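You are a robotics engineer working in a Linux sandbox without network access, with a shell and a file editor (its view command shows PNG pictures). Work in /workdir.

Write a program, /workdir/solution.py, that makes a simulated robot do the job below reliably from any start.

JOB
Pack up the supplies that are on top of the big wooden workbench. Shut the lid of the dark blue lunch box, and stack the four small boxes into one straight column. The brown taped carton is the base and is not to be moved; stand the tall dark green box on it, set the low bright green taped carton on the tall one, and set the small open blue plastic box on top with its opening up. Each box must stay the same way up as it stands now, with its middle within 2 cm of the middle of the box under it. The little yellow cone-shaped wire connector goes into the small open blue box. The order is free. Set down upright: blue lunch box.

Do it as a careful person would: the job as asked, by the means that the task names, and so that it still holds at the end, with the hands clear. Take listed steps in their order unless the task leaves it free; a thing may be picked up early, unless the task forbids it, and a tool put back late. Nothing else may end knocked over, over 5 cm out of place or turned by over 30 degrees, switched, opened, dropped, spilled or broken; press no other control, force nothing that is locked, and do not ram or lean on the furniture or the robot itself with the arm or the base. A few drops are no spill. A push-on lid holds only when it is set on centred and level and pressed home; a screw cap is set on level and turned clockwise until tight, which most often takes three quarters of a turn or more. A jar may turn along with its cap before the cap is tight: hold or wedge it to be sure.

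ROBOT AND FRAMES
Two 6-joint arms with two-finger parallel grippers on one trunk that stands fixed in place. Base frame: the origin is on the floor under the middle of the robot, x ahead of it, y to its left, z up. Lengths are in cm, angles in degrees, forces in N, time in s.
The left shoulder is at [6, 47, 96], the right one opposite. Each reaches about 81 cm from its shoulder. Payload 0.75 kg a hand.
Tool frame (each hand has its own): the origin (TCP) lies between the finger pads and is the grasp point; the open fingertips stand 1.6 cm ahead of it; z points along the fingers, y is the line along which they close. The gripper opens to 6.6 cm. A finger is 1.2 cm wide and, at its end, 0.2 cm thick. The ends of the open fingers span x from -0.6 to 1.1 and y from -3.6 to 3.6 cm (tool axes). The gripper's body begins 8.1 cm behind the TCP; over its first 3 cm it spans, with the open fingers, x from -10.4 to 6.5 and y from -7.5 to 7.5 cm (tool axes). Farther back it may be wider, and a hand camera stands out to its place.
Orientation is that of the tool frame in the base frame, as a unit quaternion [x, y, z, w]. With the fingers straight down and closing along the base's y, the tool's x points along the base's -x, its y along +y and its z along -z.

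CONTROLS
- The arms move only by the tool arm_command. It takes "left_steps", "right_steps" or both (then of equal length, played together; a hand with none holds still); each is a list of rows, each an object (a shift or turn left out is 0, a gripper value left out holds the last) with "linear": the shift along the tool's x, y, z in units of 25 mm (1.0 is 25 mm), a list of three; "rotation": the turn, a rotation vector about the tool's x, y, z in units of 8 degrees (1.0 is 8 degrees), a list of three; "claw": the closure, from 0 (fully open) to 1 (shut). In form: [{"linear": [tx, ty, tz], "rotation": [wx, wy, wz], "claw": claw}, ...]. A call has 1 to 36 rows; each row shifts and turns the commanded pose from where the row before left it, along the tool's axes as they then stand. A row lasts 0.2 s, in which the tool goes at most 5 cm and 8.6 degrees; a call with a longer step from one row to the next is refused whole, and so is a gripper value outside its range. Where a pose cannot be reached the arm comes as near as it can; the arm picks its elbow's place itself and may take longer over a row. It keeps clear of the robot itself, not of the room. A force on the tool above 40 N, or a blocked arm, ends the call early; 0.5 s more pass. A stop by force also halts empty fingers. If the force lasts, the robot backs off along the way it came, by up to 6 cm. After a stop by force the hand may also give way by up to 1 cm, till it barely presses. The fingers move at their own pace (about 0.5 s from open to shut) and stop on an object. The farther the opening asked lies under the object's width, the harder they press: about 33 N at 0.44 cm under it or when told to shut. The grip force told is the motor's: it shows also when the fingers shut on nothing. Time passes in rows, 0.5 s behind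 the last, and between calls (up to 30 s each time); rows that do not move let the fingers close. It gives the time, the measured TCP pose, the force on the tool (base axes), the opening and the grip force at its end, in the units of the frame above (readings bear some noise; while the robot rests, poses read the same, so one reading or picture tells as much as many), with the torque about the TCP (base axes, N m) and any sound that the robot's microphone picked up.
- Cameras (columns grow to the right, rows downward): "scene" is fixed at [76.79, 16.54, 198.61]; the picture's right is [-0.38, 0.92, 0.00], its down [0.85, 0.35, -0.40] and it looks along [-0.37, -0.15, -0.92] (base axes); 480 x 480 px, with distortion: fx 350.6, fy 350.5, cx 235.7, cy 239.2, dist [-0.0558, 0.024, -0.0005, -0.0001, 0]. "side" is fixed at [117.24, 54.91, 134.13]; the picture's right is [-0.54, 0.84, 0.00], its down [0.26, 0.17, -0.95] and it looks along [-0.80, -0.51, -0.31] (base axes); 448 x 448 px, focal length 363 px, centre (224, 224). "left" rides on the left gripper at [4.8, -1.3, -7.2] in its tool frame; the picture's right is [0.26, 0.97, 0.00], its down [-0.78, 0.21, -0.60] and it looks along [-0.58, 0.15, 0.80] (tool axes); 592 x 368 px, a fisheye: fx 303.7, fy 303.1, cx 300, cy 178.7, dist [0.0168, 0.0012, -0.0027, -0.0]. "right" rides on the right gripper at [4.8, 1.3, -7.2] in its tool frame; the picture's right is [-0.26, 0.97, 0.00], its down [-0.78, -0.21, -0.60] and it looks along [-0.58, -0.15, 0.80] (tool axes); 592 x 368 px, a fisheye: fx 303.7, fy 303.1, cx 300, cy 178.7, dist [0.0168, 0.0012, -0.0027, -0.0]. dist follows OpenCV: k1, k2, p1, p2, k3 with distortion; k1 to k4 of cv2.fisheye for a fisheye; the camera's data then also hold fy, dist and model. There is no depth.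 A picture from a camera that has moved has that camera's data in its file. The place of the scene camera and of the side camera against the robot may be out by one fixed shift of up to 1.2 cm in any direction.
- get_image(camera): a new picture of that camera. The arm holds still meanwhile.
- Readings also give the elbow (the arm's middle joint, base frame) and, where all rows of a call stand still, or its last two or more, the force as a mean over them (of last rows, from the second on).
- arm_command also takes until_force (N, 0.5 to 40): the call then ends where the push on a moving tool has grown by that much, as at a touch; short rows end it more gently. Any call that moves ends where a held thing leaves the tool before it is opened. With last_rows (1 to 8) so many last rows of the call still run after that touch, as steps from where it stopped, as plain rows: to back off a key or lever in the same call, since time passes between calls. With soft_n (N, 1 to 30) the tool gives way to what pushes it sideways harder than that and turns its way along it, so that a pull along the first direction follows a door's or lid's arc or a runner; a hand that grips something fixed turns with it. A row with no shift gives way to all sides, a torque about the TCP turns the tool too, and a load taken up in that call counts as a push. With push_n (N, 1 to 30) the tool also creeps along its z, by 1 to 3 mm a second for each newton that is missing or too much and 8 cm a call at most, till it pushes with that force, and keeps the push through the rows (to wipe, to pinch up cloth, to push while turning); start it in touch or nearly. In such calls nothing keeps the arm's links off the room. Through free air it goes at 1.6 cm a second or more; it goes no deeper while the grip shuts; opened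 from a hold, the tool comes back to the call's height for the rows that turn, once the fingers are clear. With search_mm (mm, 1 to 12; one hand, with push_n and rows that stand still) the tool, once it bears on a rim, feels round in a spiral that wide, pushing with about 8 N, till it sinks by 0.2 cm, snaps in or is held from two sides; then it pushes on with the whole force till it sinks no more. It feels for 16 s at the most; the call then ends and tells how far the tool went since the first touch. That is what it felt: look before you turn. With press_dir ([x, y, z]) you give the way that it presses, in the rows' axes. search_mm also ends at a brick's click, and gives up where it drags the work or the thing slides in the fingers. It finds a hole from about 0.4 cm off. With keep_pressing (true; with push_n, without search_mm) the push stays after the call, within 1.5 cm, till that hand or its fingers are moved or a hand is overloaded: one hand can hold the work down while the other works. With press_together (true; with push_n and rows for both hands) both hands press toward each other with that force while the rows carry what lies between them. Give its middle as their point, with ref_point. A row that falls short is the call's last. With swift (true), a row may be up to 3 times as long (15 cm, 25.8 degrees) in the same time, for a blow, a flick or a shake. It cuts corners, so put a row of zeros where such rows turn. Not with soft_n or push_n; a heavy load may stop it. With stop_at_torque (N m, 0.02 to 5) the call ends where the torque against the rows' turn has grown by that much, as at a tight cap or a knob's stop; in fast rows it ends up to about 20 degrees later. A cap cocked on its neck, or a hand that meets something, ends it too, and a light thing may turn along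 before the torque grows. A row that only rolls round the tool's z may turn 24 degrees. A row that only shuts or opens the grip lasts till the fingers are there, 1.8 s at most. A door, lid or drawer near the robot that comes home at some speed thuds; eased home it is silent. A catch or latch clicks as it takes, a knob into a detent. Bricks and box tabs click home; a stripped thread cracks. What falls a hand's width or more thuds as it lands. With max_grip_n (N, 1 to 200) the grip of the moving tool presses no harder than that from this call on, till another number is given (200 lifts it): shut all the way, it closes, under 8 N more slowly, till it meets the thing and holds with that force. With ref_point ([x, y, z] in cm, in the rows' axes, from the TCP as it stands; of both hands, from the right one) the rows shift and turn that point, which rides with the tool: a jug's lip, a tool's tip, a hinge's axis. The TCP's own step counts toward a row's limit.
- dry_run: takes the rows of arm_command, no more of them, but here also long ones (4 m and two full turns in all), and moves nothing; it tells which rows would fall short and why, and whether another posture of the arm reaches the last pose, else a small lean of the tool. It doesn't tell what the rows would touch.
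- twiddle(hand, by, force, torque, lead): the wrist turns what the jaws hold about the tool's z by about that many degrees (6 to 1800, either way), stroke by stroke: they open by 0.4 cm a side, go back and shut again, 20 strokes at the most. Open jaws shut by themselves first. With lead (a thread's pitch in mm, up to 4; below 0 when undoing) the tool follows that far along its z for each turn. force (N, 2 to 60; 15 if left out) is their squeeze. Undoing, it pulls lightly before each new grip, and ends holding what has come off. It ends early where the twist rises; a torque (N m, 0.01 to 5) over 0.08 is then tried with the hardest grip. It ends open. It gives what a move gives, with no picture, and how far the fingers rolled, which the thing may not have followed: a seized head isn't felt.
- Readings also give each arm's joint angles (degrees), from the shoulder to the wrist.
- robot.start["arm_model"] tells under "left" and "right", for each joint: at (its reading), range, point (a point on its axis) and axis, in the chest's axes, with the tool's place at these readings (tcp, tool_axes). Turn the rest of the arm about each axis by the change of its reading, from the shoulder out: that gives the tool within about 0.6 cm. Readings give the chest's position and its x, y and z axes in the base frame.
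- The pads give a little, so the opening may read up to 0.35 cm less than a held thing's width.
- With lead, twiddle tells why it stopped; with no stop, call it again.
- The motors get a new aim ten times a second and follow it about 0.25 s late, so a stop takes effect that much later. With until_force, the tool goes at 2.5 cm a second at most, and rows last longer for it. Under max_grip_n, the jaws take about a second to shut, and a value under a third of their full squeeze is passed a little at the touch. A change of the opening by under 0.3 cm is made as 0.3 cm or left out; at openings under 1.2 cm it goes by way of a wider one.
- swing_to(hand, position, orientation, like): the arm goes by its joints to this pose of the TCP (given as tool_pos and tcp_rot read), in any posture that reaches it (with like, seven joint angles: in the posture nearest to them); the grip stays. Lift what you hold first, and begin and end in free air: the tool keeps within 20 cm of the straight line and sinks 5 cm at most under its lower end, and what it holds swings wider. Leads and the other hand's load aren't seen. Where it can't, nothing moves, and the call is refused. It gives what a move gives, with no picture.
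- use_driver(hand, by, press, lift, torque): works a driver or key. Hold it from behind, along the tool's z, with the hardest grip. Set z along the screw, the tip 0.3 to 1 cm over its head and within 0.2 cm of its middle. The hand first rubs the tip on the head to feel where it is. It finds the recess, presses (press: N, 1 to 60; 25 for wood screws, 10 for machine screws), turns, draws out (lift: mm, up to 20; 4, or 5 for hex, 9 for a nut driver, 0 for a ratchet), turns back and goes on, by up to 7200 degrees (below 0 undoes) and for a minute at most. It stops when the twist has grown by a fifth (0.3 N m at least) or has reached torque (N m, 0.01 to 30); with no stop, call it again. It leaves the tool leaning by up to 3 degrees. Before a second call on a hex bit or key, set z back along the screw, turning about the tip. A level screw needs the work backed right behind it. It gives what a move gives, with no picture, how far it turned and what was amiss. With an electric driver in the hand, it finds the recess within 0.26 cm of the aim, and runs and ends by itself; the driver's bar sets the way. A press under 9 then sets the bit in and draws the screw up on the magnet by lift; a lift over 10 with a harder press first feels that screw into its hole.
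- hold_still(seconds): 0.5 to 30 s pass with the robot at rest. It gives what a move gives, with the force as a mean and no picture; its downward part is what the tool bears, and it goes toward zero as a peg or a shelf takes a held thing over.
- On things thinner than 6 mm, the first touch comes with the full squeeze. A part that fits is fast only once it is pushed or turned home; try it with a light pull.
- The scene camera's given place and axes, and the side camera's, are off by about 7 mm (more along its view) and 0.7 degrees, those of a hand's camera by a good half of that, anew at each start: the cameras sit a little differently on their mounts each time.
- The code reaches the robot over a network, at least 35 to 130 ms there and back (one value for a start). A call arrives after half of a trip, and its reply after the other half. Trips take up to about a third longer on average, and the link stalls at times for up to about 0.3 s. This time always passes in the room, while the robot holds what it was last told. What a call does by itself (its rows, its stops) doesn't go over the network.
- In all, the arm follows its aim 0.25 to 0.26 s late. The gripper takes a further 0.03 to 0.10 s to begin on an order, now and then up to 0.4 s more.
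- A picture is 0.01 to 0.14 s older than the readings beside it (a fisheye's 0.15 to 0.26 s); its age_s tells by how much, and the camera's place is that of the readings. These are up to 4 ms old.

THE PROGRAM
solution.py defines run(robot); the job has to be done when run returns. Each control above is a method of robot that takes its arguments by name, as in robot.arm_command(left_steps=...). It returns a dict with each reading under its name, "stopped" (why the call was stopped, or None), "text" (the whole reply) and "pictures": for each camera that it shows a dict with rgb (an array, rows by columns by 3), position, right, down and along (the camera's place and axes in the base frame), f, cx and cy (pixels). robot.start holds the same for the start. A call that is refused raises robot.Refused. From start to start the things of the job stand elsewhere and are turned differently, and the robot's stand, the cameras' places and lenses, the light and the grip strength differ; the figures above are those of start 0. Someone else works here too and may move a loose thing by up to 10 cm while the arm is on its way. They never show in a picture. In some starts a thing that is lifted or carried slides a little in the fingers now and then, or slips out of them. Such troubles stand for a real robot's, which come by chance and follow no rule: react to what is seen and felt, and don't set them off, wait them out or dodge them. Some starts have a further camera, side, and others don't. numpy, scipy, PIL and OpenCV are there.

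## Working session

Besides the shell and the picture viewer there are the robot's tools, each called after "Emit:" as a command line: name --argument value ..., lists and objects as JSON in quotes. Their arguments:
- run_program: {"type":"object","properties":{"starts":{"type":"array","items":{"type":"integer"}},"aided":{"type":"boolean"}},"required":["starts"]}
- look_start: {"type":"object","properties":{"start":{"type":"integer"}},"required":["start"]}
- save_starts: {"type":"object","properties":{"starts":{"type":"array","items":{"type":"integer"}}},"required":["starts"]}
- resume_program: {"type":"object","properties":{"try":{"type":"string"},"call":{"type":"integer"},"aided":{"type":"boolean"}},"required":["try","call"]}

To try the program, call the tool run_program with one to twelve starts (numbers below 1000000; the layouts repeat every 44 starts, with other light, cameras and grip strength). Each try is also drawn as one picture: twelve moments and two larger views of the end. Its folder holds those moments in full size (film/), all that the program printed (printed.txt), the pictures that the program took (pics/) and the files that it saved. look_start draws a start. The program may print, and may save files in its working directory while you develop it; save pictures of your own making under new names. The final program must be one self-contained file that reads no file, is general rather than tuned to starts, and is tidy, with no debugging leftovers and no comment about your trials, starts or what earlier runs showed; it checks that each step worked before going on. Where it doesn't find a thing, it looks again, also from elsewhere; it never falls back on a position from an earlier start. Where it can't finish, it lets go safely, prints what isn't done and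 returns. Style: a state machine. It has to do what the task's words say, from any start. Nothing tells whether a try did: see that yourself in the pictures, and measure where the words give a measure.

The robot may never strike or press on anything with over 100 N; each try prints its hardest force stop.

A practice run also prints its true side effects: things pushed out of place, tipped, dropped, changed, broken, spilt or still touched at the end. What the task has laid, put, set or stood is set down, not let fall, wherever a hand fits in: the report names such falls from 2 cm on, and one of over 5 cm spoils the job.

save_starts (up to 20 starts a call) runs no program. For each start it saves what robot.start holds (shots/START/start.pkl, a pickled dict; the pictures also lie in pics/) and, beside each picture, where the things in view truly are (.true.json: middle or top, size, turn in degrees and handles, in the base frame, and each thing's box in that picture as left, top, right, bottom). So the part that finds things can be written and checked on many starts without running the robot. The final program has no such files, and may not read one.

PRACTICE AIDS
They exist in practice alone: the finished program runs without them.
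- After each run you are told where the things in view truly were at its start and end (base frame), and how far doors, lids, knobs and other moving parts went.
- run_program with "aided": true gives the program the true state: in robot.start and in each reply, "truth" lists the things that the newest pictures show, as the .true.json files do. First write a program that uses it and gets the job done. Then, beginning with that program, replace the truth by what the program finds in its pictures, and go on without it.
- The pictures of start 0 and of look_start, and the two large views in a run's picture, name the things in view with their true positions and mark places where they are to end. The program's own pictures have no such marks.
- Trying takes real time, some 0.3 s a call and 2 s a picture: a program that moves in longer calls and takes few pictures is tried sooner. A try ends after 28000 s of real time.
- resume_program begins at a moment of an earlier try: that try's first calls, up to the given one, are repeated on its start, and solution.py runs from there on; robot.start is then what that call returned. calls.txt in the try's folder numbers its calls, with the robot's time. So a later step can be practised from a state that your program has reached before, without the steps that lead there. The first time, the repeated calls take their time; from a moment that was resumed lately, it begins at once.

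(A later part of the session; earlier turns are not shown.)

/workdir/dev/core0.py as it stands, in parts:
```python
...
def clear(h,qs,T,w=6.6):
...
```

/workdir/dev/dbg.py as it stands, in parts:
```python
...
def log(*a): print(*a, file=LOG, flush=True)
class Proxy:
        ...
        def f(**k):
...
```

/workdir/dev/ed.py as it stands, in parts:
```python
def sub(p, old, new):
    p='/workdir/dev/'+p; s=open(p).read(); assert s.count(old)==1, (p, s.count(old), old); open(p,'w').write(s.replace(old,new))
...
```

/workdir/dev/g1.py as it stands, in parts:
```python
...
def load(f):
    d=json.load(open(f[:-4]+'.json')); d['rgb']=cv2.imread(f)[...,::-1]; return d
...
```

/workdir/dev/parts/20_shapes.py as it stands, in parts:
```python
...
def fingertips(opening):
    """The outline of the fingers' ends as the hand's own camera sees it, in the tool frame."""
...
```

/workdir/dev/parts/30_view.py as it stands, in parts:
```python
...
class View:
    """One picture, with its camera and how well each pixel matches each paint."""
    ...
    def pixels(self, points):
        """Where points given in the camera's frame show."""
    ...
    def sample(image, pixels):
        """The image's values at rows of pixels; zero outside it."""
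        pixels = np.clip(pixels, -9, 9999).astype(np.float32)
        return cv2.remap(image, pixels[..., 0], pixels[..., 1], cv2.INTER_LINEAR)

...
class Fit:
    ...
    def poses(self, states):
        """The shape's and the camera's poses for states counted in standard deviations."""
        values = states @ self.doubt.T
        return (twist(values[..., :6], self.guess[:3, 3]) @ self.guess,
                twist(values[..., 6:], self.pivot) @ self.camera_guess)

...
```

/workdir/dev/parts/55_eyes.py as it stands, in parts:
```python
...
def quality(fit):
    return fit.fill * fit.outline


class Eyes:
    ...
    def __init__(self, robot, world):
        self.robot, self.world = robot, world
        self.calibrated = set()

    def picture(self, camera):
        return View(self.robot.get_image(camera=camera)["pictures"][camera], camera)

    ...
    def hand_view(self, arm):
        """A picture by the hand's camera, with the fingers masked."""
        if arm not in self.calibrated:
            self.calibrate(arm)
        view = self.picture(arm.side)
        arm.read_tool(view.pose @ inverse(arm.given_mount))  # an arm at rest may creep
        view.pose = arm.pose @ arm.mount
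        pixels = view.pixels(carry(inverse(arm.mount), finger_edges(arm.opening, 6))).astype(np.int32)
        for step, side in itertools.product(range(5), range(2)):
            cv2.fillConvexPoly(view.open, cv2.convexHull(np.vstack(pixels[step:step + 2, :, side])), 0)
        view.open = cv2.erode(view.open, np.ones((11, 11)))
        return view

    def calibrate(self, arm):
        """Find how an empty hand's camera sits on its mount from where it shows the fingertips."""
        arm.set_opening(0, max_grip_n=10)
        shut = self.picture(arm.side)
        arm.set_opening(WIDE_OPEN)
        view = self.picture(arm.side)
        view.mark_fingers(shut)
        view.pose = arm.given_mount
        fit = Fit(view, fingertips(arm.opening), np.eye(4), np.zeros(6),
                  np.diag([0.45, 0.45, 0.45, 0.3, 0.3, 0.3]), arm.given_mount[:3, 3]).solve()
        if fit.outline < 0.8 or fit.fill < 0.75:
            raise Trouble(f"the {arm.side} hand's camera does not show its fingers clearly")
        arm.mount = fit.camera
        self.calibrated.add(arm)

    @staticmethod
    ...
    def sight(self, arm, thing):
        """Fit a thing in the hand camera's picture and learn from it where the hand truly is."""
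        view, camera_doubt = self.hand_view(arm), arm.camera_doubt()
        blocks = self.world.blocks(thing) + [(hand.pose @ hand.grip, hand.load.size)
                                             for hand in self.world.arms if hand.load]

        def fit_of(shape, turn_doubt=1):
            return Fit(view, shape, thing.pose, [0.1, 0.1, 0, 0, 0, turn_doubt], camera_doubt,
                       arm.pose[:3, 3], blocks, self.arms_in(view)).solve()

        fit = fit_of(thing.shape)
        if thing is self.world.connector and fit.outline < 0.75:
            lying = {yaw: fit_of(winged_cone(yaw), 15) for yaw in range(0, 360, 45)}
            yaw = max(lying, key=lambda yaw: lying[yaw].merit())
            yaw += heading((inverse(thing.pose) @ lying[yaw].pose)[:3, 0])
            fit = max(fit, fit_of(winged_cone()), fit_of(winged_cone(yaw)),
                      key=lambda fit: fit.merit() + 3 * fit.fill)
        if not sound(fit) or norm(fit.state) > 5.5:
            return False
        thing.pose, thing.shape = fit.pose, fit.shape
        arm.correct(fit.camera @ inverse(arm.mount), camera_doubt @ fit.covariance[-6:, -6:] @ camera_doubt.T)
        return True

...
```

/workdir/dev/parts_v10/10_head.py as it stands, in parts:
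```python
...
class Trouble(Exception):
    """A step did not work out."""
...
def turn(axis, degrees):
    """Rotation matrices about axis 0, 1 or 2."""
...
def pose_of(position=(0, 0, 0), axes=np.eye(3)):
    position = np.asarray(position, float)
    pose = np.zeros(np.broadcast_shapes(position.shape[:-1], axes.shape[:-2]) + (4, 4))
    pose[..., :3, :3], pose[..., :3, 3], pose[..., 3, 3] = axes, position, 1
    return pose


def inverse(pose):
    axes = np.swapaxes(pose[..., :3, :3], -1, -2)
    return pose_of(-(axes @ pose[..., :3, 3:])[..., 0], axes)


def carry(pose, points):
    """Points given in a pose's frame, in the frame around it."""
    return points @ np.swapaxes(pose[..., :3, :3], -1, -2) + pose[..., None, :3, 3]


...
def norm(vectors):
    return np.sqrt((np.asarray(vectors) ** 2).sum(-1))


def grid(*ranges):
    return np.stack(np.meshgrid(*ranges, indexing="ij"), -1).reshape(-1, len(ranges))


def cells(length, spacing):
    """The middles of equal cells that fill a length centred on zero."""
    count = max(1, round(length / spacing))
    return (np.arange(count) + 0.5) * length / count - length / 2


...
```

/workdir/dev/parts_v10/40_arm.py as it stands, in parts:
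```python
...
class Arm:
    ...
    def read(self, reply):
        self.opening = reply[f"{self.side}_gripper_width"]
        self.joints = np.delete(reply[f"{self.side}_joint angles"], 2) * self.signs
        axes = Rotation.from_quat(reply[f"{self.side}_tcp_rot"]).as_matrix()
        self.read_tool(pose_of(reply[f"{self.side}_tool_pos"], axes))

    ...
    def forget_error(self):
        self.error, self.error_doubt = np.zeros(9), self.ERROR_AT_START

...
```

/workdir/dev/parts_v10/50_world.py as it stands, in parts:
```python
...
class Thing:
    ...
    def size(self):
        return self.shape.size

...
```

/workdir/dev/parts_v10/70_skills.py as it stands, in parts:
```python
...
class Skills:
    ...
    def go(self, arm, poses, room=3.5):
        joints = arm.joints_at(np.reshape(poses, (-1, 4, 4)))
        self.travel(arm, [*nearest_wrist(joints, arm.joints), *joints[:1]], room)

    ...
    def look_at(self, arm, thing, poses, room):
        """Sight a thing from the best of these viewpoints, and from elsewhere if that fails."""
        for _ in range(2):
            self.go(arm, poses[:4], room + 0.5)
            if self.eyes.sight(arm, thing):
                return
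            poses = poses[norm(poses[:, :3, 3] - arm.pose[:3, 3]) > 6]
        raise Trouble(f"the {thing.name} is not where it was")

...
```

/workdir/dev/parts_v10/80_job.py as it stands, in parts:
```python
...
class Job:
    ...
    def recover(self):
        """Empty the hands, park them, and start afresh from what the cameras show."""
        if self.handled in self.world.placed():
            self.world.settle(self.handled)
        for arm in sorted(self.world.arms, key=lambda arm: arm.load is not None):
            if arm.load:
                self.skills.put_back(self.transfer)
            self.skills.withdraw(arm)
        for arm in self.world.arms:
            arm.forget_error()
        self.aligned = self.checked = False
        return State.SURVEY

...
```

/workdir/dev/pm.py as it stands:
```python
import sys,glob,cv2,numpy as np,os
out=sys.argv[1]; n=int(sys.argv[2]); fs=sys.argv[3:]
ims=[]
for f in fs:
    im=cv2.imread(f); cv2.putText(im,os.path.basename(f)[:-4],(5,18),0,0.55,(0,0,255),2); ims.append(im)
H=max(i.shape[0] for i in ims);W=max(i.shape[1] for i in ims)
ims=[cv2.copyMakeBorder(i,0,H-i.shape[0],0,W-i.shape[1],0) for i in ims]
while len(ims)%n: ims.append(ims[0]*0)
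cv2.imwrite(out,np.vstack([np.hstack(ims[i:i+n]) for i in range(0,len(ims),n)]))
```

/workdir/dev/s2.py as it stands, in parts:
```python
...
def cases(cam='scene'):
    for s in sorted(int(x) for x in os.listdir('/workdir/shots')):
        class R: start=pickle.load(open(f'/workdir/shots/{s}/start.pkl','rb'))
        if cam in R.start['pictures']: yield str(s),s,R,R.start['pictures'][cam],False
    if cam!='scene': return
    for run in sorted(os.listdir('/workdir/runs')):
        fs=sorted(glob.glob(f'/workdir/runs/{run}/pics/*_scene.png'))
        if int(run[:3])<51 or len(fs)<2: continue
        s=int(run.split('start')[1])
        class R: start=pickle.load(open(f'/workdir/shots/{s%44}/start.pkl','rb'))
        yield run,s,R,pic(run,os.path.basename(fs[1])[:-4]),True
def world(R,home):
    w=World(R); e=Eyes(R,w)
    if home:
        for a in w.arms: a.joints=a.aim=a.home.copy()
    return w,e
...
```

```bash
cd /workdir/dev; cat ed.py; cat > /tmp/e.py <<'EOF'
from ed import *
p='parts/55_eyes.py'
sub(p,'''        self.calibrated = set()
''','''        self.calibrated = set()
        self.tips_seen = {arm: [] for arm in world.arms}
''')
sub(p,'''        if arm not in self.calibrated:
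            self.calibrate(arm)
        view = self.picture(arm.side)
        arm.read_tool''','''        view = self.picture(arm.side)
        arm.read_tool''')
sub(p,'''        """Find how an empty hand's camera sits on its mount from where it shows the fingertips."""
''','''        """Try to find how an empty hand's camera sits on its mount from where it shows the fingertips.

        A fit that is not clear in itself counts only if an earlier one bears it out.
        """
''')
sub(p,'''        if fit.outline < 0.8 or fit.fill < 0.75:
            raise Trouble(f"the {arm.side} hand's camera does not show its fingers clearly")
        arm.mount = fit.camera
        self.calibrated.add(arm)
''','''        tips = view.pixels(carry(inverse(fit.camera), fit.shape.points))
        borne_out = any(norm(tips - earlier).max() < 2.5 for earlier in self.tips_seen[arm])
        if quality(fit) > 0.5:
            self.tips_seen[arm].append(tips)
            if borne_out or (fit.outline > 0.94 and fit.fill > 0.76):
                arm.mount = fit.camera
                self.calibrated.add(arm)
        return arm in self.calibrated
''')
sub(p,'''        view, camera_doubt = self.hand_view(arm), arm.camera_doubt()
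''','''        if arm not in self.calibrated and not self.calibrate(arm):
            return False
        view, camera_doubt = self.hand_view(arm), arm.camera_doubt()
''')
p='parts/70_skills.py'
sub(p,'''        for _ in range(2):
            self.go(arm, poses[:4], room + 0.5)''','''        for _ in range(2 if arm in self.eyes.calibrated else 4):
            self.go(arm, poses[:4], room + 0.5)''')
p='parts/80_job.py'
sub(p,'''            arm.forget_error()
''','''            arm.forget_error()
        self.eyes.calibrated.clear()
''')
EOF
PYTHONPATH=. python3 /tmp/e.py; cat parts/65_route.py; grep -n "holds\|!!!!\|== drop\|== in" ../runs/060_start199/log.txt; ls ../runs/060_start199 | grep peek
```

```text
def sub(p, old, new):
    p='/workdir/dev/'+p; s=open(p).read(); assert s.count(old)==1, (p, s.count(old), old); open(p,'w').write(s.replace(old,new))
def cut(p, a, b, new):
    p='/workdir/dev/'+p; s=open(p).read(); i=s.index(a); j=s.index(b,i+1) if b else len(s); open(p,'w').write(s[:i]+new+s[j:])
def levelled(arm, path):
    """The path with its wrist joints bent so that the load stays upright between the ends."""
    def tilts(joints):
        return (arm.pose_at(joints) @ arm.grip)[..., :2, 2]

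    wanted = np.linspace(tilts(path[0]), tilts(path[-1]), len(path))
    path = path.copy()
    for _ in range(4):
        misses = wanted - tilts(path)
        slopes = (tilts(path[:, None] + 0.01 * np.eye(6)[3:]) - tilts(path)[:, None]) / 0.01
        square = np.swapaxes(slopes, 1, 2) @ slopes + 2e-5 * np.eye(2)
        path[:, 3:] += np.clip((slopes @ np.linalg.solve(square, misses[..., None]))[..., 0], -15, 15)
    upright = norm(wanted - tilts(path)).max() < 0.15 and np.abs(np.diff(path, axis=0)).max() < 9
    return path if upright else None


class Router:
    """Finds a path of joints for one arm, clear of the things, the bench and the other arm."""

    CARRYING_HEIGHTS = 3.5, 8, 11, 19

    def __init__(self, world, arm, room):
        self.arm, self.room, self.front = arm, room, world.front
        self.blocks = world.obstacles() + world.other(arm).blocks()
        self.load = None if arm.load is None else carry_balls(arm.grip, arm.load.balls())
        self.upright = arm.load in world.boxes

    def clearances(self, joints):
        balls = self.arm.balls_at(joints)
        if self.load is None:
            return np.minimum(gaps(balls, self.blocks), heights(balls))
        balls = np.concatenate([balls, carry_balls(self.arm.pose_at(joints), self.load)], -2)
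        return np.minimum(gaps(balls, self.blocks), 1.8 * heights(balls))

    def through(self, *stops):
        """The path through these joints, or None if it comes too near something or asks too much."""
        path = [stops[0][None]]
        for start, end in zip(stops[:-1], stops[1:]):
            path.append(np.linspace(start, end, int(np.abs(end - start).max() / 2) + 2)[1:])
        path = np.concatenate(path)
        path = levelled(self.arm, path) if self.upright else path
        if path is None or not allowed(path[len(path) // 8 + 1:]).all():
            return None
        burdens = burden(path, self.arm.weight)
        if burdens.max() > max(STRENGTH, burdens[0], burdens[-1]):
            return None
        gone = np.r_[0, np.cumsum(norm(np.diff(self.arm.pose_at(path)[:, :3, 3], axis=0)))]
        clearances = self.clearances(path)
        needed = np.minimum(clearances[0] + 0.12 * gone, clearances[-1] + 0.12 * (gone[-1] - gone)) - 0.3
        return path if (clearances > np.minimum(needed, self.room)).all() else None

    def low_ways(self, start, goal):
        """Stops that keep the load low over the bench and raise it late, the safest first."""
        arm, floor = self.arm, BENCH + self.arm.load.size[2] / 2
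        first, last = arm.pose_at(np.array([start, goal])) @ arm.grip
        spots = grid(np.arange(self.front + 3, CLUTTER_X - 5, 3.5), np.arange(-49, 50, 3.5))
        spots = np.r_[[first[:2, 3], last[:2, 3]], spots]
        spot, share = grid(np.arange(len(spots)), [0, 0.5, 1]).T
        turned = twist(np.outer(share, between(first, last) * [0, 0, 0, 1, 1, 1]), first[:3, 3]) @ first
        like = np.where([[True], [False], [False]], start, (start + np.outer(share, goal - start))[:, None])
        least, ways = min(self.room, *self.clearances(np.array([start, goal]))), []
        for height in self.CARRYING_HEIGHTS:
            places = np.c_[spots[spot.astype(int)], np.full(len(spot), floor + height)]
            feet = pose_of(places, turned[:, :3, :3])
            rises = np.array([floor + height - first[2, 3], last[2, 3] - floor - height])
            rises[rises < 1.5] = 0
            loads = np.stack(np.broadcast_arrays(
                first, shifted(first, rises[0] * Z), feet, shifted(feet, rises[1] * Z), last), 1)
            stops = nearest_wrist(arm.joints_at(loads[:, 1:-1] @ inverse(arm.grip)), like)
            costs = self.risks(loads[..., :3, 3] - floor * Z) + strain(stops).sum(-1)
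            legs = np.diff(stops, axis=1, append=np.broadcast_to(goal, (len(spot), 1, 6)))
            costs += np.abs(legs).max(-1).sum(-1) / 50
            best = np.argsort(costs)[:np.isfinite(costs).sum()]
            best = best[self.clearances(stops[best]).min(-1) > least - 0.3][:40]
            ways += zip(costs[best], stops[best])
        return [stops for _, stops in sorted(ways, key=lambda way: way[0])]

    def risks(self, corners):
        """The harm if the load were to fall, summed along straight ways from corner to corner."""
        x, _, fall = np.moveaxis(np.linspace(corners[:, :-1], corners[:, 1:], 6), -1, 0)
        harm = 0.05 + ramp(fall, 3, 14) + 2 * ramp(x - self.front - 0.3 * fall, 3, -1)
        return (harm.mean(0) * norm(np.diff(corners, axis=1))).sum(-1)

    def stops_near(self, joints):
        """Postures a little above and behind one, the nearest first."""
        pose = self.arm.pose_at(joints)
        inward = (self.arm.shoulder - pose[:3, 3]) * [1, 1, 0]
        moves = [up * Z + back * way for up in (0, 5, 11, 19, 28) for back in (0, 6, 14, 24)
                 for way in (-pose[:3, 2], inward / norm(inward)) if up or back]
        stops = nearest_wrist(self.arm.joints_at(shifted(pose, np.array(sorted(moves, key=norm)))), joints)
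        stops = stops[allowed(stops) & (stops[:, 2] > min(joints[2], 42))]
        return [stop for stop in stops if self.clearances(stop) > self.room]

    def ways(self, start, goal):
        """Lists of stops between two postures, in the order in which to try them."""
        if self.load is not None:
            yield from self.low_ways(start, goal)
        yield []
        firsts = [stop for stop in self.stops_near(start) if self.through(start, stop) is not None]
        lasts = [stop for stop in self.stops_near(goal) if self.through(stop, goal) is not None]
        ways = [[stop] for stop in firsts + lasts] + list(itertools.product(firsts, lasts))
        ways.sort(key=lambda way: norm(np.diff([start, *way, goal], axis=0)[:, :3]).sum())
        yield from ways[:60] + ways[60::max(len(ways) // 120, 1)]
        if not self.upright:
            yield from ([first, self.arm.home, last] for first in firsts[::4] for last in lasts[::4])

    def route(self, goal):
        paths = (self.through(self.arm.joints, *way, goal) for way in self.ways(self.arm.joints, goal))
        return next((path for path in paths if path is not None), None)


def nearest_wrist(joints, like):
    """Of the wrist's two postures, the one nearer to `like` that leaves room to move."""
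    other = flipped(joints)
    nearer = (norm(other - like) < norm(joints - like)) & (np.abs(other[..., [3, 5]]).max(-1) < 130)
    return np.where((nearer & allowed(other))[..., None], other, joints)


def viewpoints(world, arm, sights, distance, elevation, room, facing=None):
    """Poses from which the hand's camera sees the things at the given poses, the best first.

    `distance`, `elevation` and the heading `facing` are what is liked, not what must be.
    """
    points = np.concatenate([thing.corners(pose) * 0.8 + pose[:3, 3] * 0.2 for thing, pose in sights])
    target = (points.min(0) + points.max(0)) / 2
    radial = heading(target - arm.shoulder)
    yaw, slope, far, above = grid(radial + np.arange(-48, 49, 12), np.arange(-5, 76, 8),
                                  distance * np.array([0.8, 1, 1.2, 1.5, 1.9]), [0, 8, 18]).T
    spread = np.degrees(np.arctan(np.ptp(points[:, 2]) * 0.62 / far))
    angle = np.radians(np.maximum(spread + 9, 15) + above)
    axes = pitched(yaw, slope + np.degrees(angle))
    ray = np.c_[-np.sin(angle), -0.13 * np.sign(arm.mount[1, 3]) * np.sin(angle), np.cos(angle)]
    poses = pose_of(target - (axes @ (arm.mount[:3, 3] + ray * far[:, None])[..., None])[..., 0], axes)
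    other = world.other(arm)
    costs = posture_costs(arm, poses, world.obstacles() + other.blocks() + [
        (pose, thing.size) for thing, pose in sights], room=room * 1.5, least=room)
    costs += 3 * np.abs(np.log(far / distance)) + np.abs(slope - elevation) / 25 + above / 40
    costs += np.abs(wrap(yaw - (radial if facing is None else facing))) / 60
    costs += world.whims(len(costs))
    best = np.argsort(costs)[:150]
    best = best[np.isfinite(costs[best])]
    blocks, balls = world.blocks(*[thing for thing, _ in sights]), other.balls_at(other.joints)
    eyes = (poses[best] @ arm.mount)[:, :3, 3]
    hidden = [hidden_behind(eye, points, blocks, balls).mean() for eye in eyes]
    return poses[best[np.argsort(costs[best] + 6 * np.array(hidden))]]


228:    == drop tips [ 0.   0.  -0.1] tilt 7.5 gate 5.4
252:    == in: believed [-0.25  0.01  1.19] tips [-0.05 -0.02  0.06]  
268:    == holds False count 0 ray [ 10.04  -5.43 -19.23]  
271:!!!! the wire connector does not show in the open box
292:    == holds False count 0 ray [ 10.31  -5.17 -19.21]  
629:!!!! the right arm stopped: stopped (right hand): the force on the tool passed its limit at 40 N (the readings are from after the stop); the commanded pose is now the measured one
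peek140.png
peek146.png
```

```bash
cd /workdir/dev; R=../runs/060_start199; sed -n 195,300p $R/log.txt | cut -c1-220; cat $R/printed.txt; ls $R | head -80; python3 pm.py m1.png 2 $R/peek140.png $R/peek146.png
```

```text
  #92 t205 l swing_to [ 51.61  26.91 103.51] q [23 30 52  1 98 82] F [-24  11 -10] w 1.28 8.6   
  #93 t206 l swing_to [ 51.56  26.61 103.53] q [24 30 52  1 98 78] F [-18   8  -6] w 1.28 8.4   
  #94 t206 l swing_to [ 51.57  26.26 103.53] q [24 30 51  1 98 74] F [-19  10  -9] w 1.28 8.7   
  #95 t207 l swing_to [ 51.55  25.94 103.58] q [24 30 51  1 98 70] F [-13   6  -4] w 1.28 8.5   
  #96 t208 l swing_to [ 51.44  25.57 103.53] q [25 30 51  1 98 66] F [-22  11  -9] w 1.28 8.1   
  #97 t209 l swing_to [ 51.51  25.26 103.55] q [25 31 50  1 98 62] F [-25  12 -10] w 1.28 8.2   
  #98 t210 l swing_to [ 51.38  24.91 103.55] q [25 31 50  1 98 58] F [-22  11  -9] w 1.28 8.1   
  #99 t211 l swing_to [ 51.35  24.59 103.48] q [26 31 50  1 98 54] F [-13   7  -4] w 1.28 8.5   
  #100 t212 l swing_to [ 51.28  24.21 103.48] q [26 31 50  1 98 50] F [-25  12 -10] w 1.28 8.8   
  #101 t212 l swing_to [ 51.23  23.95 103.5 ] q [26 31 50  1 98 46] F [-23  12  -9] w 1.28 8.3   
  #102 t213 l swing_to [ 51.28  23.59 103.5 ] q [27 31 49  2 98 42] F [-25  12 -11] w 1.28 8.7   
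  #103 t214 l swing_to [ 51.23  23.21 103.53] q [27 32 49  2 98 38] F [-17  10  -6] w 1.28 8.4   
  #104 t215 l swing_to [ 51.14  22.92 103.55] q [28 32 49  2 97 34] F [-22  12  -8] w 1.28 8.7   
  #105 t216 l swing_to [ 51.13  22.52 103.54] q [28 32 48  2 97 30] F [-25  14 -11] w 1.28 8.8   
  #106 t217 l swing_to [ 51.13  22.21 103.56] q [28 32 48  2 97 26] F [-25  14 -12] w 1.28 8.6   
  #107 t218 l swing_to [ 51.05  21.8  103.56] q [29 32 48  2 97 22] F [-17  10  -7] w 1.28 8.8   
  #108 t218 l swing_to [ 51.05  21.48 103.48] q [29 32 48  1 97 19] F [-2  2  2] w 1.28 8.6   
  #109 t219 l swing_to [ 50.98  21.11 103.47] q [29 33 47  1 97 15] F [-26  15 -13] w 1.28 8.8   
  #110 t220 l swing_to [ 50.87  20.79 103.49] q [30 33 47  1 97 11] F [-16  10  -5] w 1.28 8.3   
  #111 t221 l swing_to [ 50.81  20.48 103.47] q [30 33 47  1 96  7] F [-3  3  1] w 1.28 8.5   
  #112 t222 l swing_to [ 50.74  20.13 103.46] q [30 33 46  1 97  3] F [-8  6 -2] w 1.28 8.3   
  #113 t223 l swing_to [ 50.63  19.83 103.51] q [31 33 46  2 97 -1] F [-24  15 -12] w 1.28 8.5   
  #114 t224 l swing_to [ 50.51  19.46 103.53] q [31 33 46  2 97 -5] F [-16  11  -6] w 1.28 8.3   
  #115 t224 l swing_to [ 50.48  19.2  103.52] q [31 33 46  2 96 -9] F [-24  15 -11] w 1.28 8.7   
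  #116 t225 l swing_to [ 50.33  18.8  103.51] q [ 32  34  46   2  96 -13] F [-24  16 -11] w 1.28 8.2   
  #117 t226 l swing_to [ 50.32  18.64 103.5 ] q [ 32  34  46   2  96 -15] F [-15  10  -5] w 1.28 8.2   
  #118 t227 l 2 [ 50.33  18.63 103.5 ] q [ 32  34  46   2  96 -15] F [-14  10  -4] w 1.28 8.4   
    follow miss [ 0.    0.13 -0.15  0.22  0.29 -0.05] dq [0.11 0.11 0.09 0.01 0.17 0.17] moved [ -6.    9.9 -33.2  -0.2  15.9 162.1]
  #119 pic left
    crept [-0.06  0.01  0.02  0.04  0.03  0.  ]
    fit [9.5 5.7 7. ] #119 f0.99 s0.77 o0.97 x1.2 pose [51.1 18.  93.5] yaw44.4 lean0.0 cam [ 0.19 -0.19  0.42  0.39  0.08  0.1 ]
    sight left open blue box OK err [-0.12  0.03 -0.27  1.76 -1.92 -1.58 -0.81 -0.24 -0.06] rel [-0.23  0.83 10.13] 
    == held rel [-1.01  0.6   9.65] true None
    == drop tips [ 0.   0.  -0.1] tilt 7.5 gate 5.4
  #120 t229 l swing_to [ 50.35  18.56 103.56] q [ 32  34  45   2  96 -15] F [3 0 0] w 1.28 8.4   
  #121 t230 l swing_to [ 50.29  18.63 103.26] q [ 32  33  46   2  96 -15] F [ 28 -19  10] w 1.28 8.1   
  #122 t230 l swing_to [ 50.26  18.6  102.61] q [ 32  32  50   2  93 -15] F [ 27 -19   9] w 1.28 8.1   
  #123 t232 l 5 [ 50.24  18.62 102.63] q [ 32  32  50   2  93 -15] F [ 26 -17   8] w 1.28 8.5   
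  #124 t233 l swing_to [ 50.29  18.59 102.22] q [ 32  32  51   2  92 -15] F [ 26 -18  10] w 1.28 8.2   
  #125 t234 l swing_to [ 50.31  18.59 101.64] q [ 32  32  52   2  91 -15] F [ 26 -17   9] w 1.28 8.3   
  #126 t235 l 2 [ 50.25  18.62 101.53] q [ 32  32  52   2  90 -15] F [ 25 -17   7] w 1.28 8.7   
    follow miss [-0.07  0.04  0.09 -0.01  0.02 -0.21] dq [ 0.02 -0.19  0.15 -0.05  0.05  0.22] moved [ 0.1 -1.5  6.5 -0.4 -5.8  0.1]
  #127 pic left
    crept [-0.    0.03  0.02  0.02 -0.04 -0.02]
    fit [9.5 5.7 7. ] #127 f0.99 s0.71 o0.96 x0.4 pose [51.09 18.   93.5 ] yaw44.5 lean0.0 cam [-0.02  0.    0.02 -0.03  0.26 -0.04]
    sight left open blue box OK err [-0.11  0.04 -0.27  1.59 -1.72 -1.55 -0.74 -0.23 -0.03] rel [-0.25  0.86  8.2 ] 
    == held rel [-1.04  0.6   7.71] true None
  #128 t238 l 8 [ 50.55  18.51 100.21] q [ 32  32  54   1  88 -15] F [ 6 -3  7] w 1.28 7.8   
    follow miss [ 0.09  0.02 -0.02  0.1  -0.23  0.12] dq [-0.02  0.04 -0.03  0.22 -0.16 -0.13] moved [-0.1  0.3  2.   0.2 -2.4 -0.4]
  #129 pic left
    crept [-0.05 -0.    0.02  0.04  0.01 -0.05]
    fit [9.5 5.7 7. ] #129 f0.99 s0.66 o0.97 x0.3 pose [51.09 18.   93.5 ] yaw44.5 lean0.0 cam [ 0.02  0.01 -0.03 -0.05  0.09 -0.03]
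    sight left open blue box OK err [-0.1   0.05 -0.27  1.5  -1.68 -1.52 -0.71 -0.21 -0.04] rel [-0.14  0.57  6.86] 
    == held rel [-0.76  0.47  6.37] true None
  #130 t241 l 10 [51.   18.07 95.06] q [ 32  34  61   2  80 -15] F [ 5 -3  7] w 1.28 8.3   
    follow miss [-0.02 -0.05  0.16 -0.01  0.11 -0.05] dq [-0.03  0.06 -0.41 -0.07  0.44  0.02] moved [-0.   1.9  6.9 -0.1 -8.7 -0. ]
  #131 pic left
    == in: believed [-0.25  0.01  1.19] tips [-0.05 -0.02  0.06]  
  #132 t242 l 2 [51.01 18.09 94.85] q [ 32  34  61   2  79 -15] F [ 6 -3  6] w 2.57 0.0   
  #133 t245 l 13 [ 50.33  18.47 101.16] q [ 32  32  52   2  90 -15] F [-3  2 -9] w 2.57 0.0   
    follow miss [ 0.01 -0.05 -0.04  0.16  0.41  0.27] dq [-0.02  0.51 -0.83 -0.04  0.75 -0.31] moved [ 0.  -2.3 -8.3  0.  10.4 -0. ]
  #134 t246 l 2 [ 50.27  18.51 101.24] q [ 32  32  52   2  90 -15] F [-3  2 -9] w 6.58 0.1   
  #135 t247 l swing_to [ 50.3   18.48 101.38] q [ 32  32  52   2  90 -15] F [ 26 -18   9] w 6.58 0.1   
  #136 t248 l swing_to [ 48.71  19.68 104.07] q [32 25 59  2 88 -9] F [ 23 -15  10] w 6.58 0.0   
  #137 t249 l swing_to [ 48.23  20.02 104.66] q [32 23 62  2 87 -7] F [ 24 -15   8] w 6.58 0.0   
  #138 t251 l 6 [ 46.8   21.03 106.34] q [32 17 67  2 84 -2] F [13 -9  4] w 6.58 0.1   
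    follow miss [-0.03 -0.04  0.19 -0.16 -0.14  0.01] dq [-0.03 -0.12 -0.16 -0.05  0.08 -0.04] moved [  0.4 -14.8  14.8  -0.   -6.  -12.1]
  #139 pic left
    crept [-0.01  0.    0.01  0.01 -0.02 -0.02]
    fit [9.5 5.7 7. ] #139 f0.99 s1.00 o0.98 x0.8 pose [51.08 17.99 93.5 ] yaw44.6 lean0.0 cam [-0.    0.06  0.18  0.09  0.1   0.  ]
    sight left open blue box OK err [-0.11  0.15 -0.39  1.52 -1.53 -1.52 -0.71 -0.15  0.16] rel [-0.96  5.03 13.22] 
  #140 pic left
    crept [ 0.    0.01  0.01 -0.   -0.01  0.01]
    == holds False count 0 ray [ 10.04  -5.43 -19.23]  
  #141 t256 l 16 [ 31.27  51.53 122.07] q [-10 -25  85   0 100   0] F [10  0 11] w 6.58 0.1   
    follow miss [ 0.08  0.09  0.14  0.07 -0.24  0.24] dq [ 0.1   0.13 -0.33  0.08 -0.04 -0.1 ] moved [ 41.8 -42.1  18.    1.7  15.5  -2.4]
!!!! the wire connector does not show in the open box
===== RECOVER cpu 38
===== SURVEY cpu 38
  #142 pic scene
    survey lunch box (array([ 53.55, -48.8 ,  92.15]), 0) 
    survey brown carton (array([66.22, -7.56, 93.  ]), 27) 
    survey tall dark green box (array([ 56.64, -25.13,  97.5 ]), -1) 
    survey bright green carton (array([53.1 ,  6.14, 92.  ]), 0) 
    survey open blue box (array([51.08, 17.99, 93.5 ]), 45) 
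    survey wire connector None 
    missing ['wire connector']
===== SEARCH cpu 41
  #143 t259 l 2 [ 31.2   51.52 122.02] q [-10 -25  85   0 100   0] F [8 0 8] w 6.58 0.0   
  #144 t263 l 16 [ 46.79  20.86 106.51] q [33 16 69  0 82  0] F [-16  12  -8] w 6.58 0.1   
    follow miss [-0.12 -0.02  0.17 -0.14 -0.41  0.12] dq [-0.16 -0.49  0.46  0.17 -0.4  -0.27] moved [-42.7  41.2 -16.3  -0.1 -17.8   0.3]
  #145 pic left
    crept [-0.02 -0.    0.03 -0.01 -0.04  0.01]
    fit [9.5 5.7 7. ] #145 f0.99 s0.99 o0.97 x1.0 pose [51.09 17.99 93.5 ] yaw44.4 lean0.0 cam [ 0.11 -0.1   0.41 -0.18 -1.93  1.08]
    sight left open blue box OK err [ 0.04 -0.15 -0.23  1.13 -1.33 -0.98 -0.53 -0.19  0.02] rel [-1.07  4.91 13.45] 
  #146 pic left
    crept [ 0.01 -0.01  0.02 -0.02 -0.05 -0.  ]
    == holds False count 0 ray [ 10.31  -5.17 -19.21]  
  #147 t268 l 17 [ 30.9   51.39 121.93] q [-10 -26  85   0 100   0] F [10  1 11] w 6.58 0.0   
    follow miss [-0.29 -0.05 -0.   -0.06 -0.1  -0.22] dq [ 0.16 -0.57  0.43 -0.21  0.03  0.3 ] moved [ 42.7 -40.7  15.9  -0.1  18.3   0.1]
  #148 pic scene
    survey wire connector None 
    missing ['wire connector']
  #149 pic side
    survey wire connector None 
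    missing ['wire connector']
STOW: the wire connector does not show in the open box
Not done: the wire connector was not found; the wire connector is not in the open box
calls.txt
film
film.png
fit008.jpg
fit008_1.pkl
fit008_2.pkl
fit012.jpg
fit012_1.pkl
fit012_2.pkl
fit028.jpg
fit028_1.pkl
fit031.jpg
fit031_1.pkl
fit035.jpg
fit035_1.pkl
fit068.jpg
fit068_1.pkl
fit071.jpg
fit071_1.pkl
fit073.jpg
fit073_1.pkl
fit119.jpg
fit119_1.pkl
fit127.jpg
fit127_1.pkl
fit129.jpg
fit129_1.pkl
fit139.jpg
fit139_1.pkl
fit145.jpg
fit145_1.pkl
fit182.jpg
fit182_1.pkl
fit186.jpg
fit186_1.pkl
fit190.jpg
fit190_1.pkl
fit193.jpg
fit193_1.pkl
fit197.jpg
fit197_1.pkl
fit211.jpg
fit211_1.pkl
fit212.jpg
fit212_1.pkl
fit214.jpg
fit214_1.pkl
fit216.jpg
fit216_1.pkl
fit219.jpg
fit219_1.pkl
fit233.jpg
fit233_1.pkl
fit236.jpg
fit236_1.pkl
fit240.jpg
fit240_1.pkl
fit266.jpg
fit266_1.pkl
fit269.jpg
fit269_1.pkl
fit271.jpg
fit271_1.pkl
fit298.jpg
fit298_1.pkl
fit299.jpg
fit299_1.pkl
fit310.jpg
fit310_1.pkl
fit310_2.pkl
fit318.jpg
fit318_1.pkl
fit318_2.pkl
fit327.jpg
fit327_1.pkl
fit341.jpg
fit341_1.pkl
fit349.jpg
fit349_1.pkl
fit353.jpg
```

View /workdir/dev/m1.png

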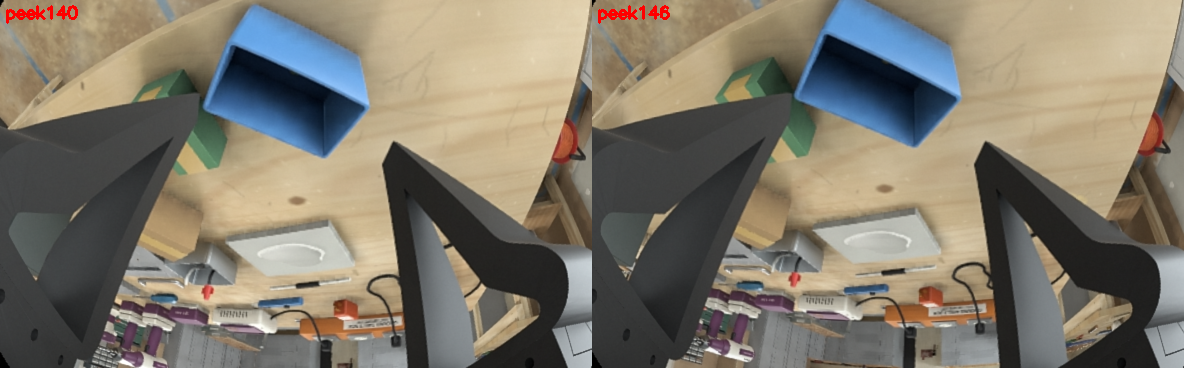

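```bash
cd /workdir/dev; cat > r1.py <<'EOF'
from vis import *
import re,os
from PIL import Image
tiles=[]
for d in sorted(glob.glob('/workdir/runs/059_start*')+glob.glob('/workdir/runs/060_start*')):
    if not os.path.exists(d+'/log.txt'): continue
    L=open(d+'/log.txt').read().split('\n')
    i=next((k for k,l in enumerate(L) if '== holds' in l),None)
    if i is None: continue
    j=next(k for k in range(i,len(L)) if 'pic scene' in L[k]); n=int(L[j].split()[0][1:])
    m=next(l for l in L[j:] if 'survey open blue' in l); v=[float(x) for x in re.findall(r'-?\d+\.?\d*',m)]
    k=sum('pic scene' in l for l in L[:j+1])
    fs=sorted(glob.glob(d+'/pics/*_scene.png')); f=fs[k] if len(fs)>k else None
    p=json.load(open(f[:-3]+'json')); p['rgb']=np.array(Image.open(f).convert('RGB')); view=View(p,'scene')
    bp=pose_of(v[:3],turn(2,v[3])); size=np.array([9.5,5.7,7])
    mouth=grid(*[cells(l-1,.2) for l in size[:2]],[3.5]); px=view.pixels(carry(inverse(view.pose)@bp,mouth))
    r,g,b=view.sample(view.rgb,px[None])[0].T
    c=px.mean(0).astype(int); im=cv2.resize(p['rgb'][c[1]-28:c[1]+28,c[0]-28:c[0]+28],(200,200),interpolation=cv2.INTER_CUBIC)
    cv2.putText(im,'%s %d'%(d[-3:],(b<.9*g-1).sum()),(3,14),0,.5,(255,0,0),1); tiles.append(im)
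    print(d[-12:],L[i].strip()[:60],'scene',(b<.9*g-1).sum(),(b<g).sum(),np.sort(b/g)[:10].round(2))
while len(tiles)%6: tiles.append(tiles[0]*0)
cv2.imwrite('m1.png',np.vstack([np.hstack(tiles[i:i+6]) for i in range(0,len(tiles),6)])[...,::-1])
EOF
python3 r1.py
```

```text
059_start192 == holds True count 50 ray [  9.04  -0.6  -20.61] scene 23 42 [0.69 0.7  0.71 0.71 0.72 0.72 0.73 0.74 0.74 0.76]
059_start202 == holds True count 56 ray [ 10.99  -2.99 -18.65] scene 91 106 [0.45 0.46 0.46 0.47 0.48 0.48 0.48 0.49 0.5  0.5 ]
059_start206 == holds True count 24 ray [  5.79   0.69 -21.02] scene 0 4 [0.96 0.97 0.98 0.99 1.01 1.02 1.02 1.03 1.03 1.03]
059_start207 == holds True count 34 ray [  8.68   0.03 -20.53] scene 26 45 [0.66 0.68 0.69 0.7  0.72 0.73 0.73 0.75 0.75 0.76]
059_start209 == holds True count 62 ray [  8.82  -1.13 -20.23] scene 78 102 [0.41 0.43 0.45 0.46 0.46 0.47 0.47 0.47 0.47 0.48]
059_start210 == holds True count 49 ray [ 11.32  -0.95 -18.89] scene 0 0 [1.16 1.22 1.22 1.22 1.22 1.23 1.23 1.24 1.24 1.24]
059_start213 == holds True count 38 ray [ 14.15  -1.29 -17.01] scene 31 40 [0.65 0.66 0.66 0.67 0.68 0.68 0.69 0.69 0.7  0.7 ]
059_start217 == holds True count 61 ray [  8.8    0.13 -20.44] scene 0 0 [1.15 1.17 1.21 1.23 1.24 1.28 1.3  1.31 1.35 1.36]
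059_start223 == holds True count 62 ray [ 11.19  -2.46 -18.68] scene 52 70 [0.59 0.6  0.6  0.6  0.61 0.61 0.61 0.61 0.61 0.61]
059_start229 == holds True count 53 ray [ 14.13  -1.37 -17.23] scene 17 31 [0.77 0.78 0.78 0.78 0.79 0.8  0.8  0.81 0.81 0.81]
059_start234 == holds True count 61 ray [  8.83  -0.6  -20.2 ] scene 78 97 [0.5  0.51 0.52 0.53 0.53 0.53 0.54 0.54 0.54 0.55]
059_start236 == holds True count 16 ray [  8.75  -1.27 -20.42] scene 22 33 [0.72 0.74 0.75 0.77 0.77 0.78 0.79 0.8  0.8  0.81]
060_start199 == holds False count 0 ray [ 10.04  -5.43 -19.23] scene 87 113 [0.53 0.55 0.55 0.55 0.55 0.56 0.56 0.56 0.57 0.57]
060_start200 == holds True count 21 ray [  5.6    0.34 -20.93] scene 22 39 [0.66 0.67 0.69 0.69 0.7  0.72 0.74 0.74 0.74 0.75]
060_start201 == holds True count 62 ray [  5.62   2.02 -21.47] scene 0 3 [0.97 0.97 0.99 1.01 1.02 1.04 1.04 1.04 1.05 1.06]
060_start203 == holds True count 58 ray [  8.67  -0.07 -20.49] scene 45 64 [0.59 0.6  0.61 0.63 0.63 0.64 0.65 0.66 0.66 0.66]
060_start204 == holds True count 53 ray [  8.85  -0.86 -20.28] scene 80 95 [0.38 0.41 0.41 0.43 0.43 0.44 0.44 0.44 0.45 0.45]
060_start205 == holds True count 66 ray [  6.21   0.39 -21.58] scene 111 129 [0.4  0.4  0.41 0.41 0.42 0.42 0.42 0.43 0.43 0.43]
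060_start208 == holds True count 46 ray [ 11.29  -2.35 -18.79] scene 32 46 [0.6  0.6  0.6  0.61 0.62 0.62 0.62 0.64 0.65 0.66]
060_start211 == holds True count 45 ray [ 13.86  -2.45 -17.28] scene 0 0 [1.2  1.23 1.24 1.25 1.25 1.25 1.25 1.26 1.26 1.27]
060_start212 == holds True count 63 ray [ 11.6   -1.   -18.91] scene 83 100 [0.39 0.4  0.42 0.44 0.45 0.46 0.47 0.48 0.48 0.49]
060_start214 == holds True count 42 ray [ 14.    -2.13 -17.61] scene 43 60 [0.48 0.5  0.51 0.52 0.52 0.54 0.54 0.55 0.55 0.56]
060_start215 == holds True count 55 ray [  5.78  -1.09 -21.18] scene 81 107 [0.55 0.55 0.56 0.56 0.56 0.56 0.56 0.57 0.57 0.57]
060_start216 == holds True count 30 ray [ 10.92  -3.16 -18.84] scene 0 16 [0.9  0.9  0.91 0.91 0.91 0.91 0.93 0.93 0.95 0.95]
```

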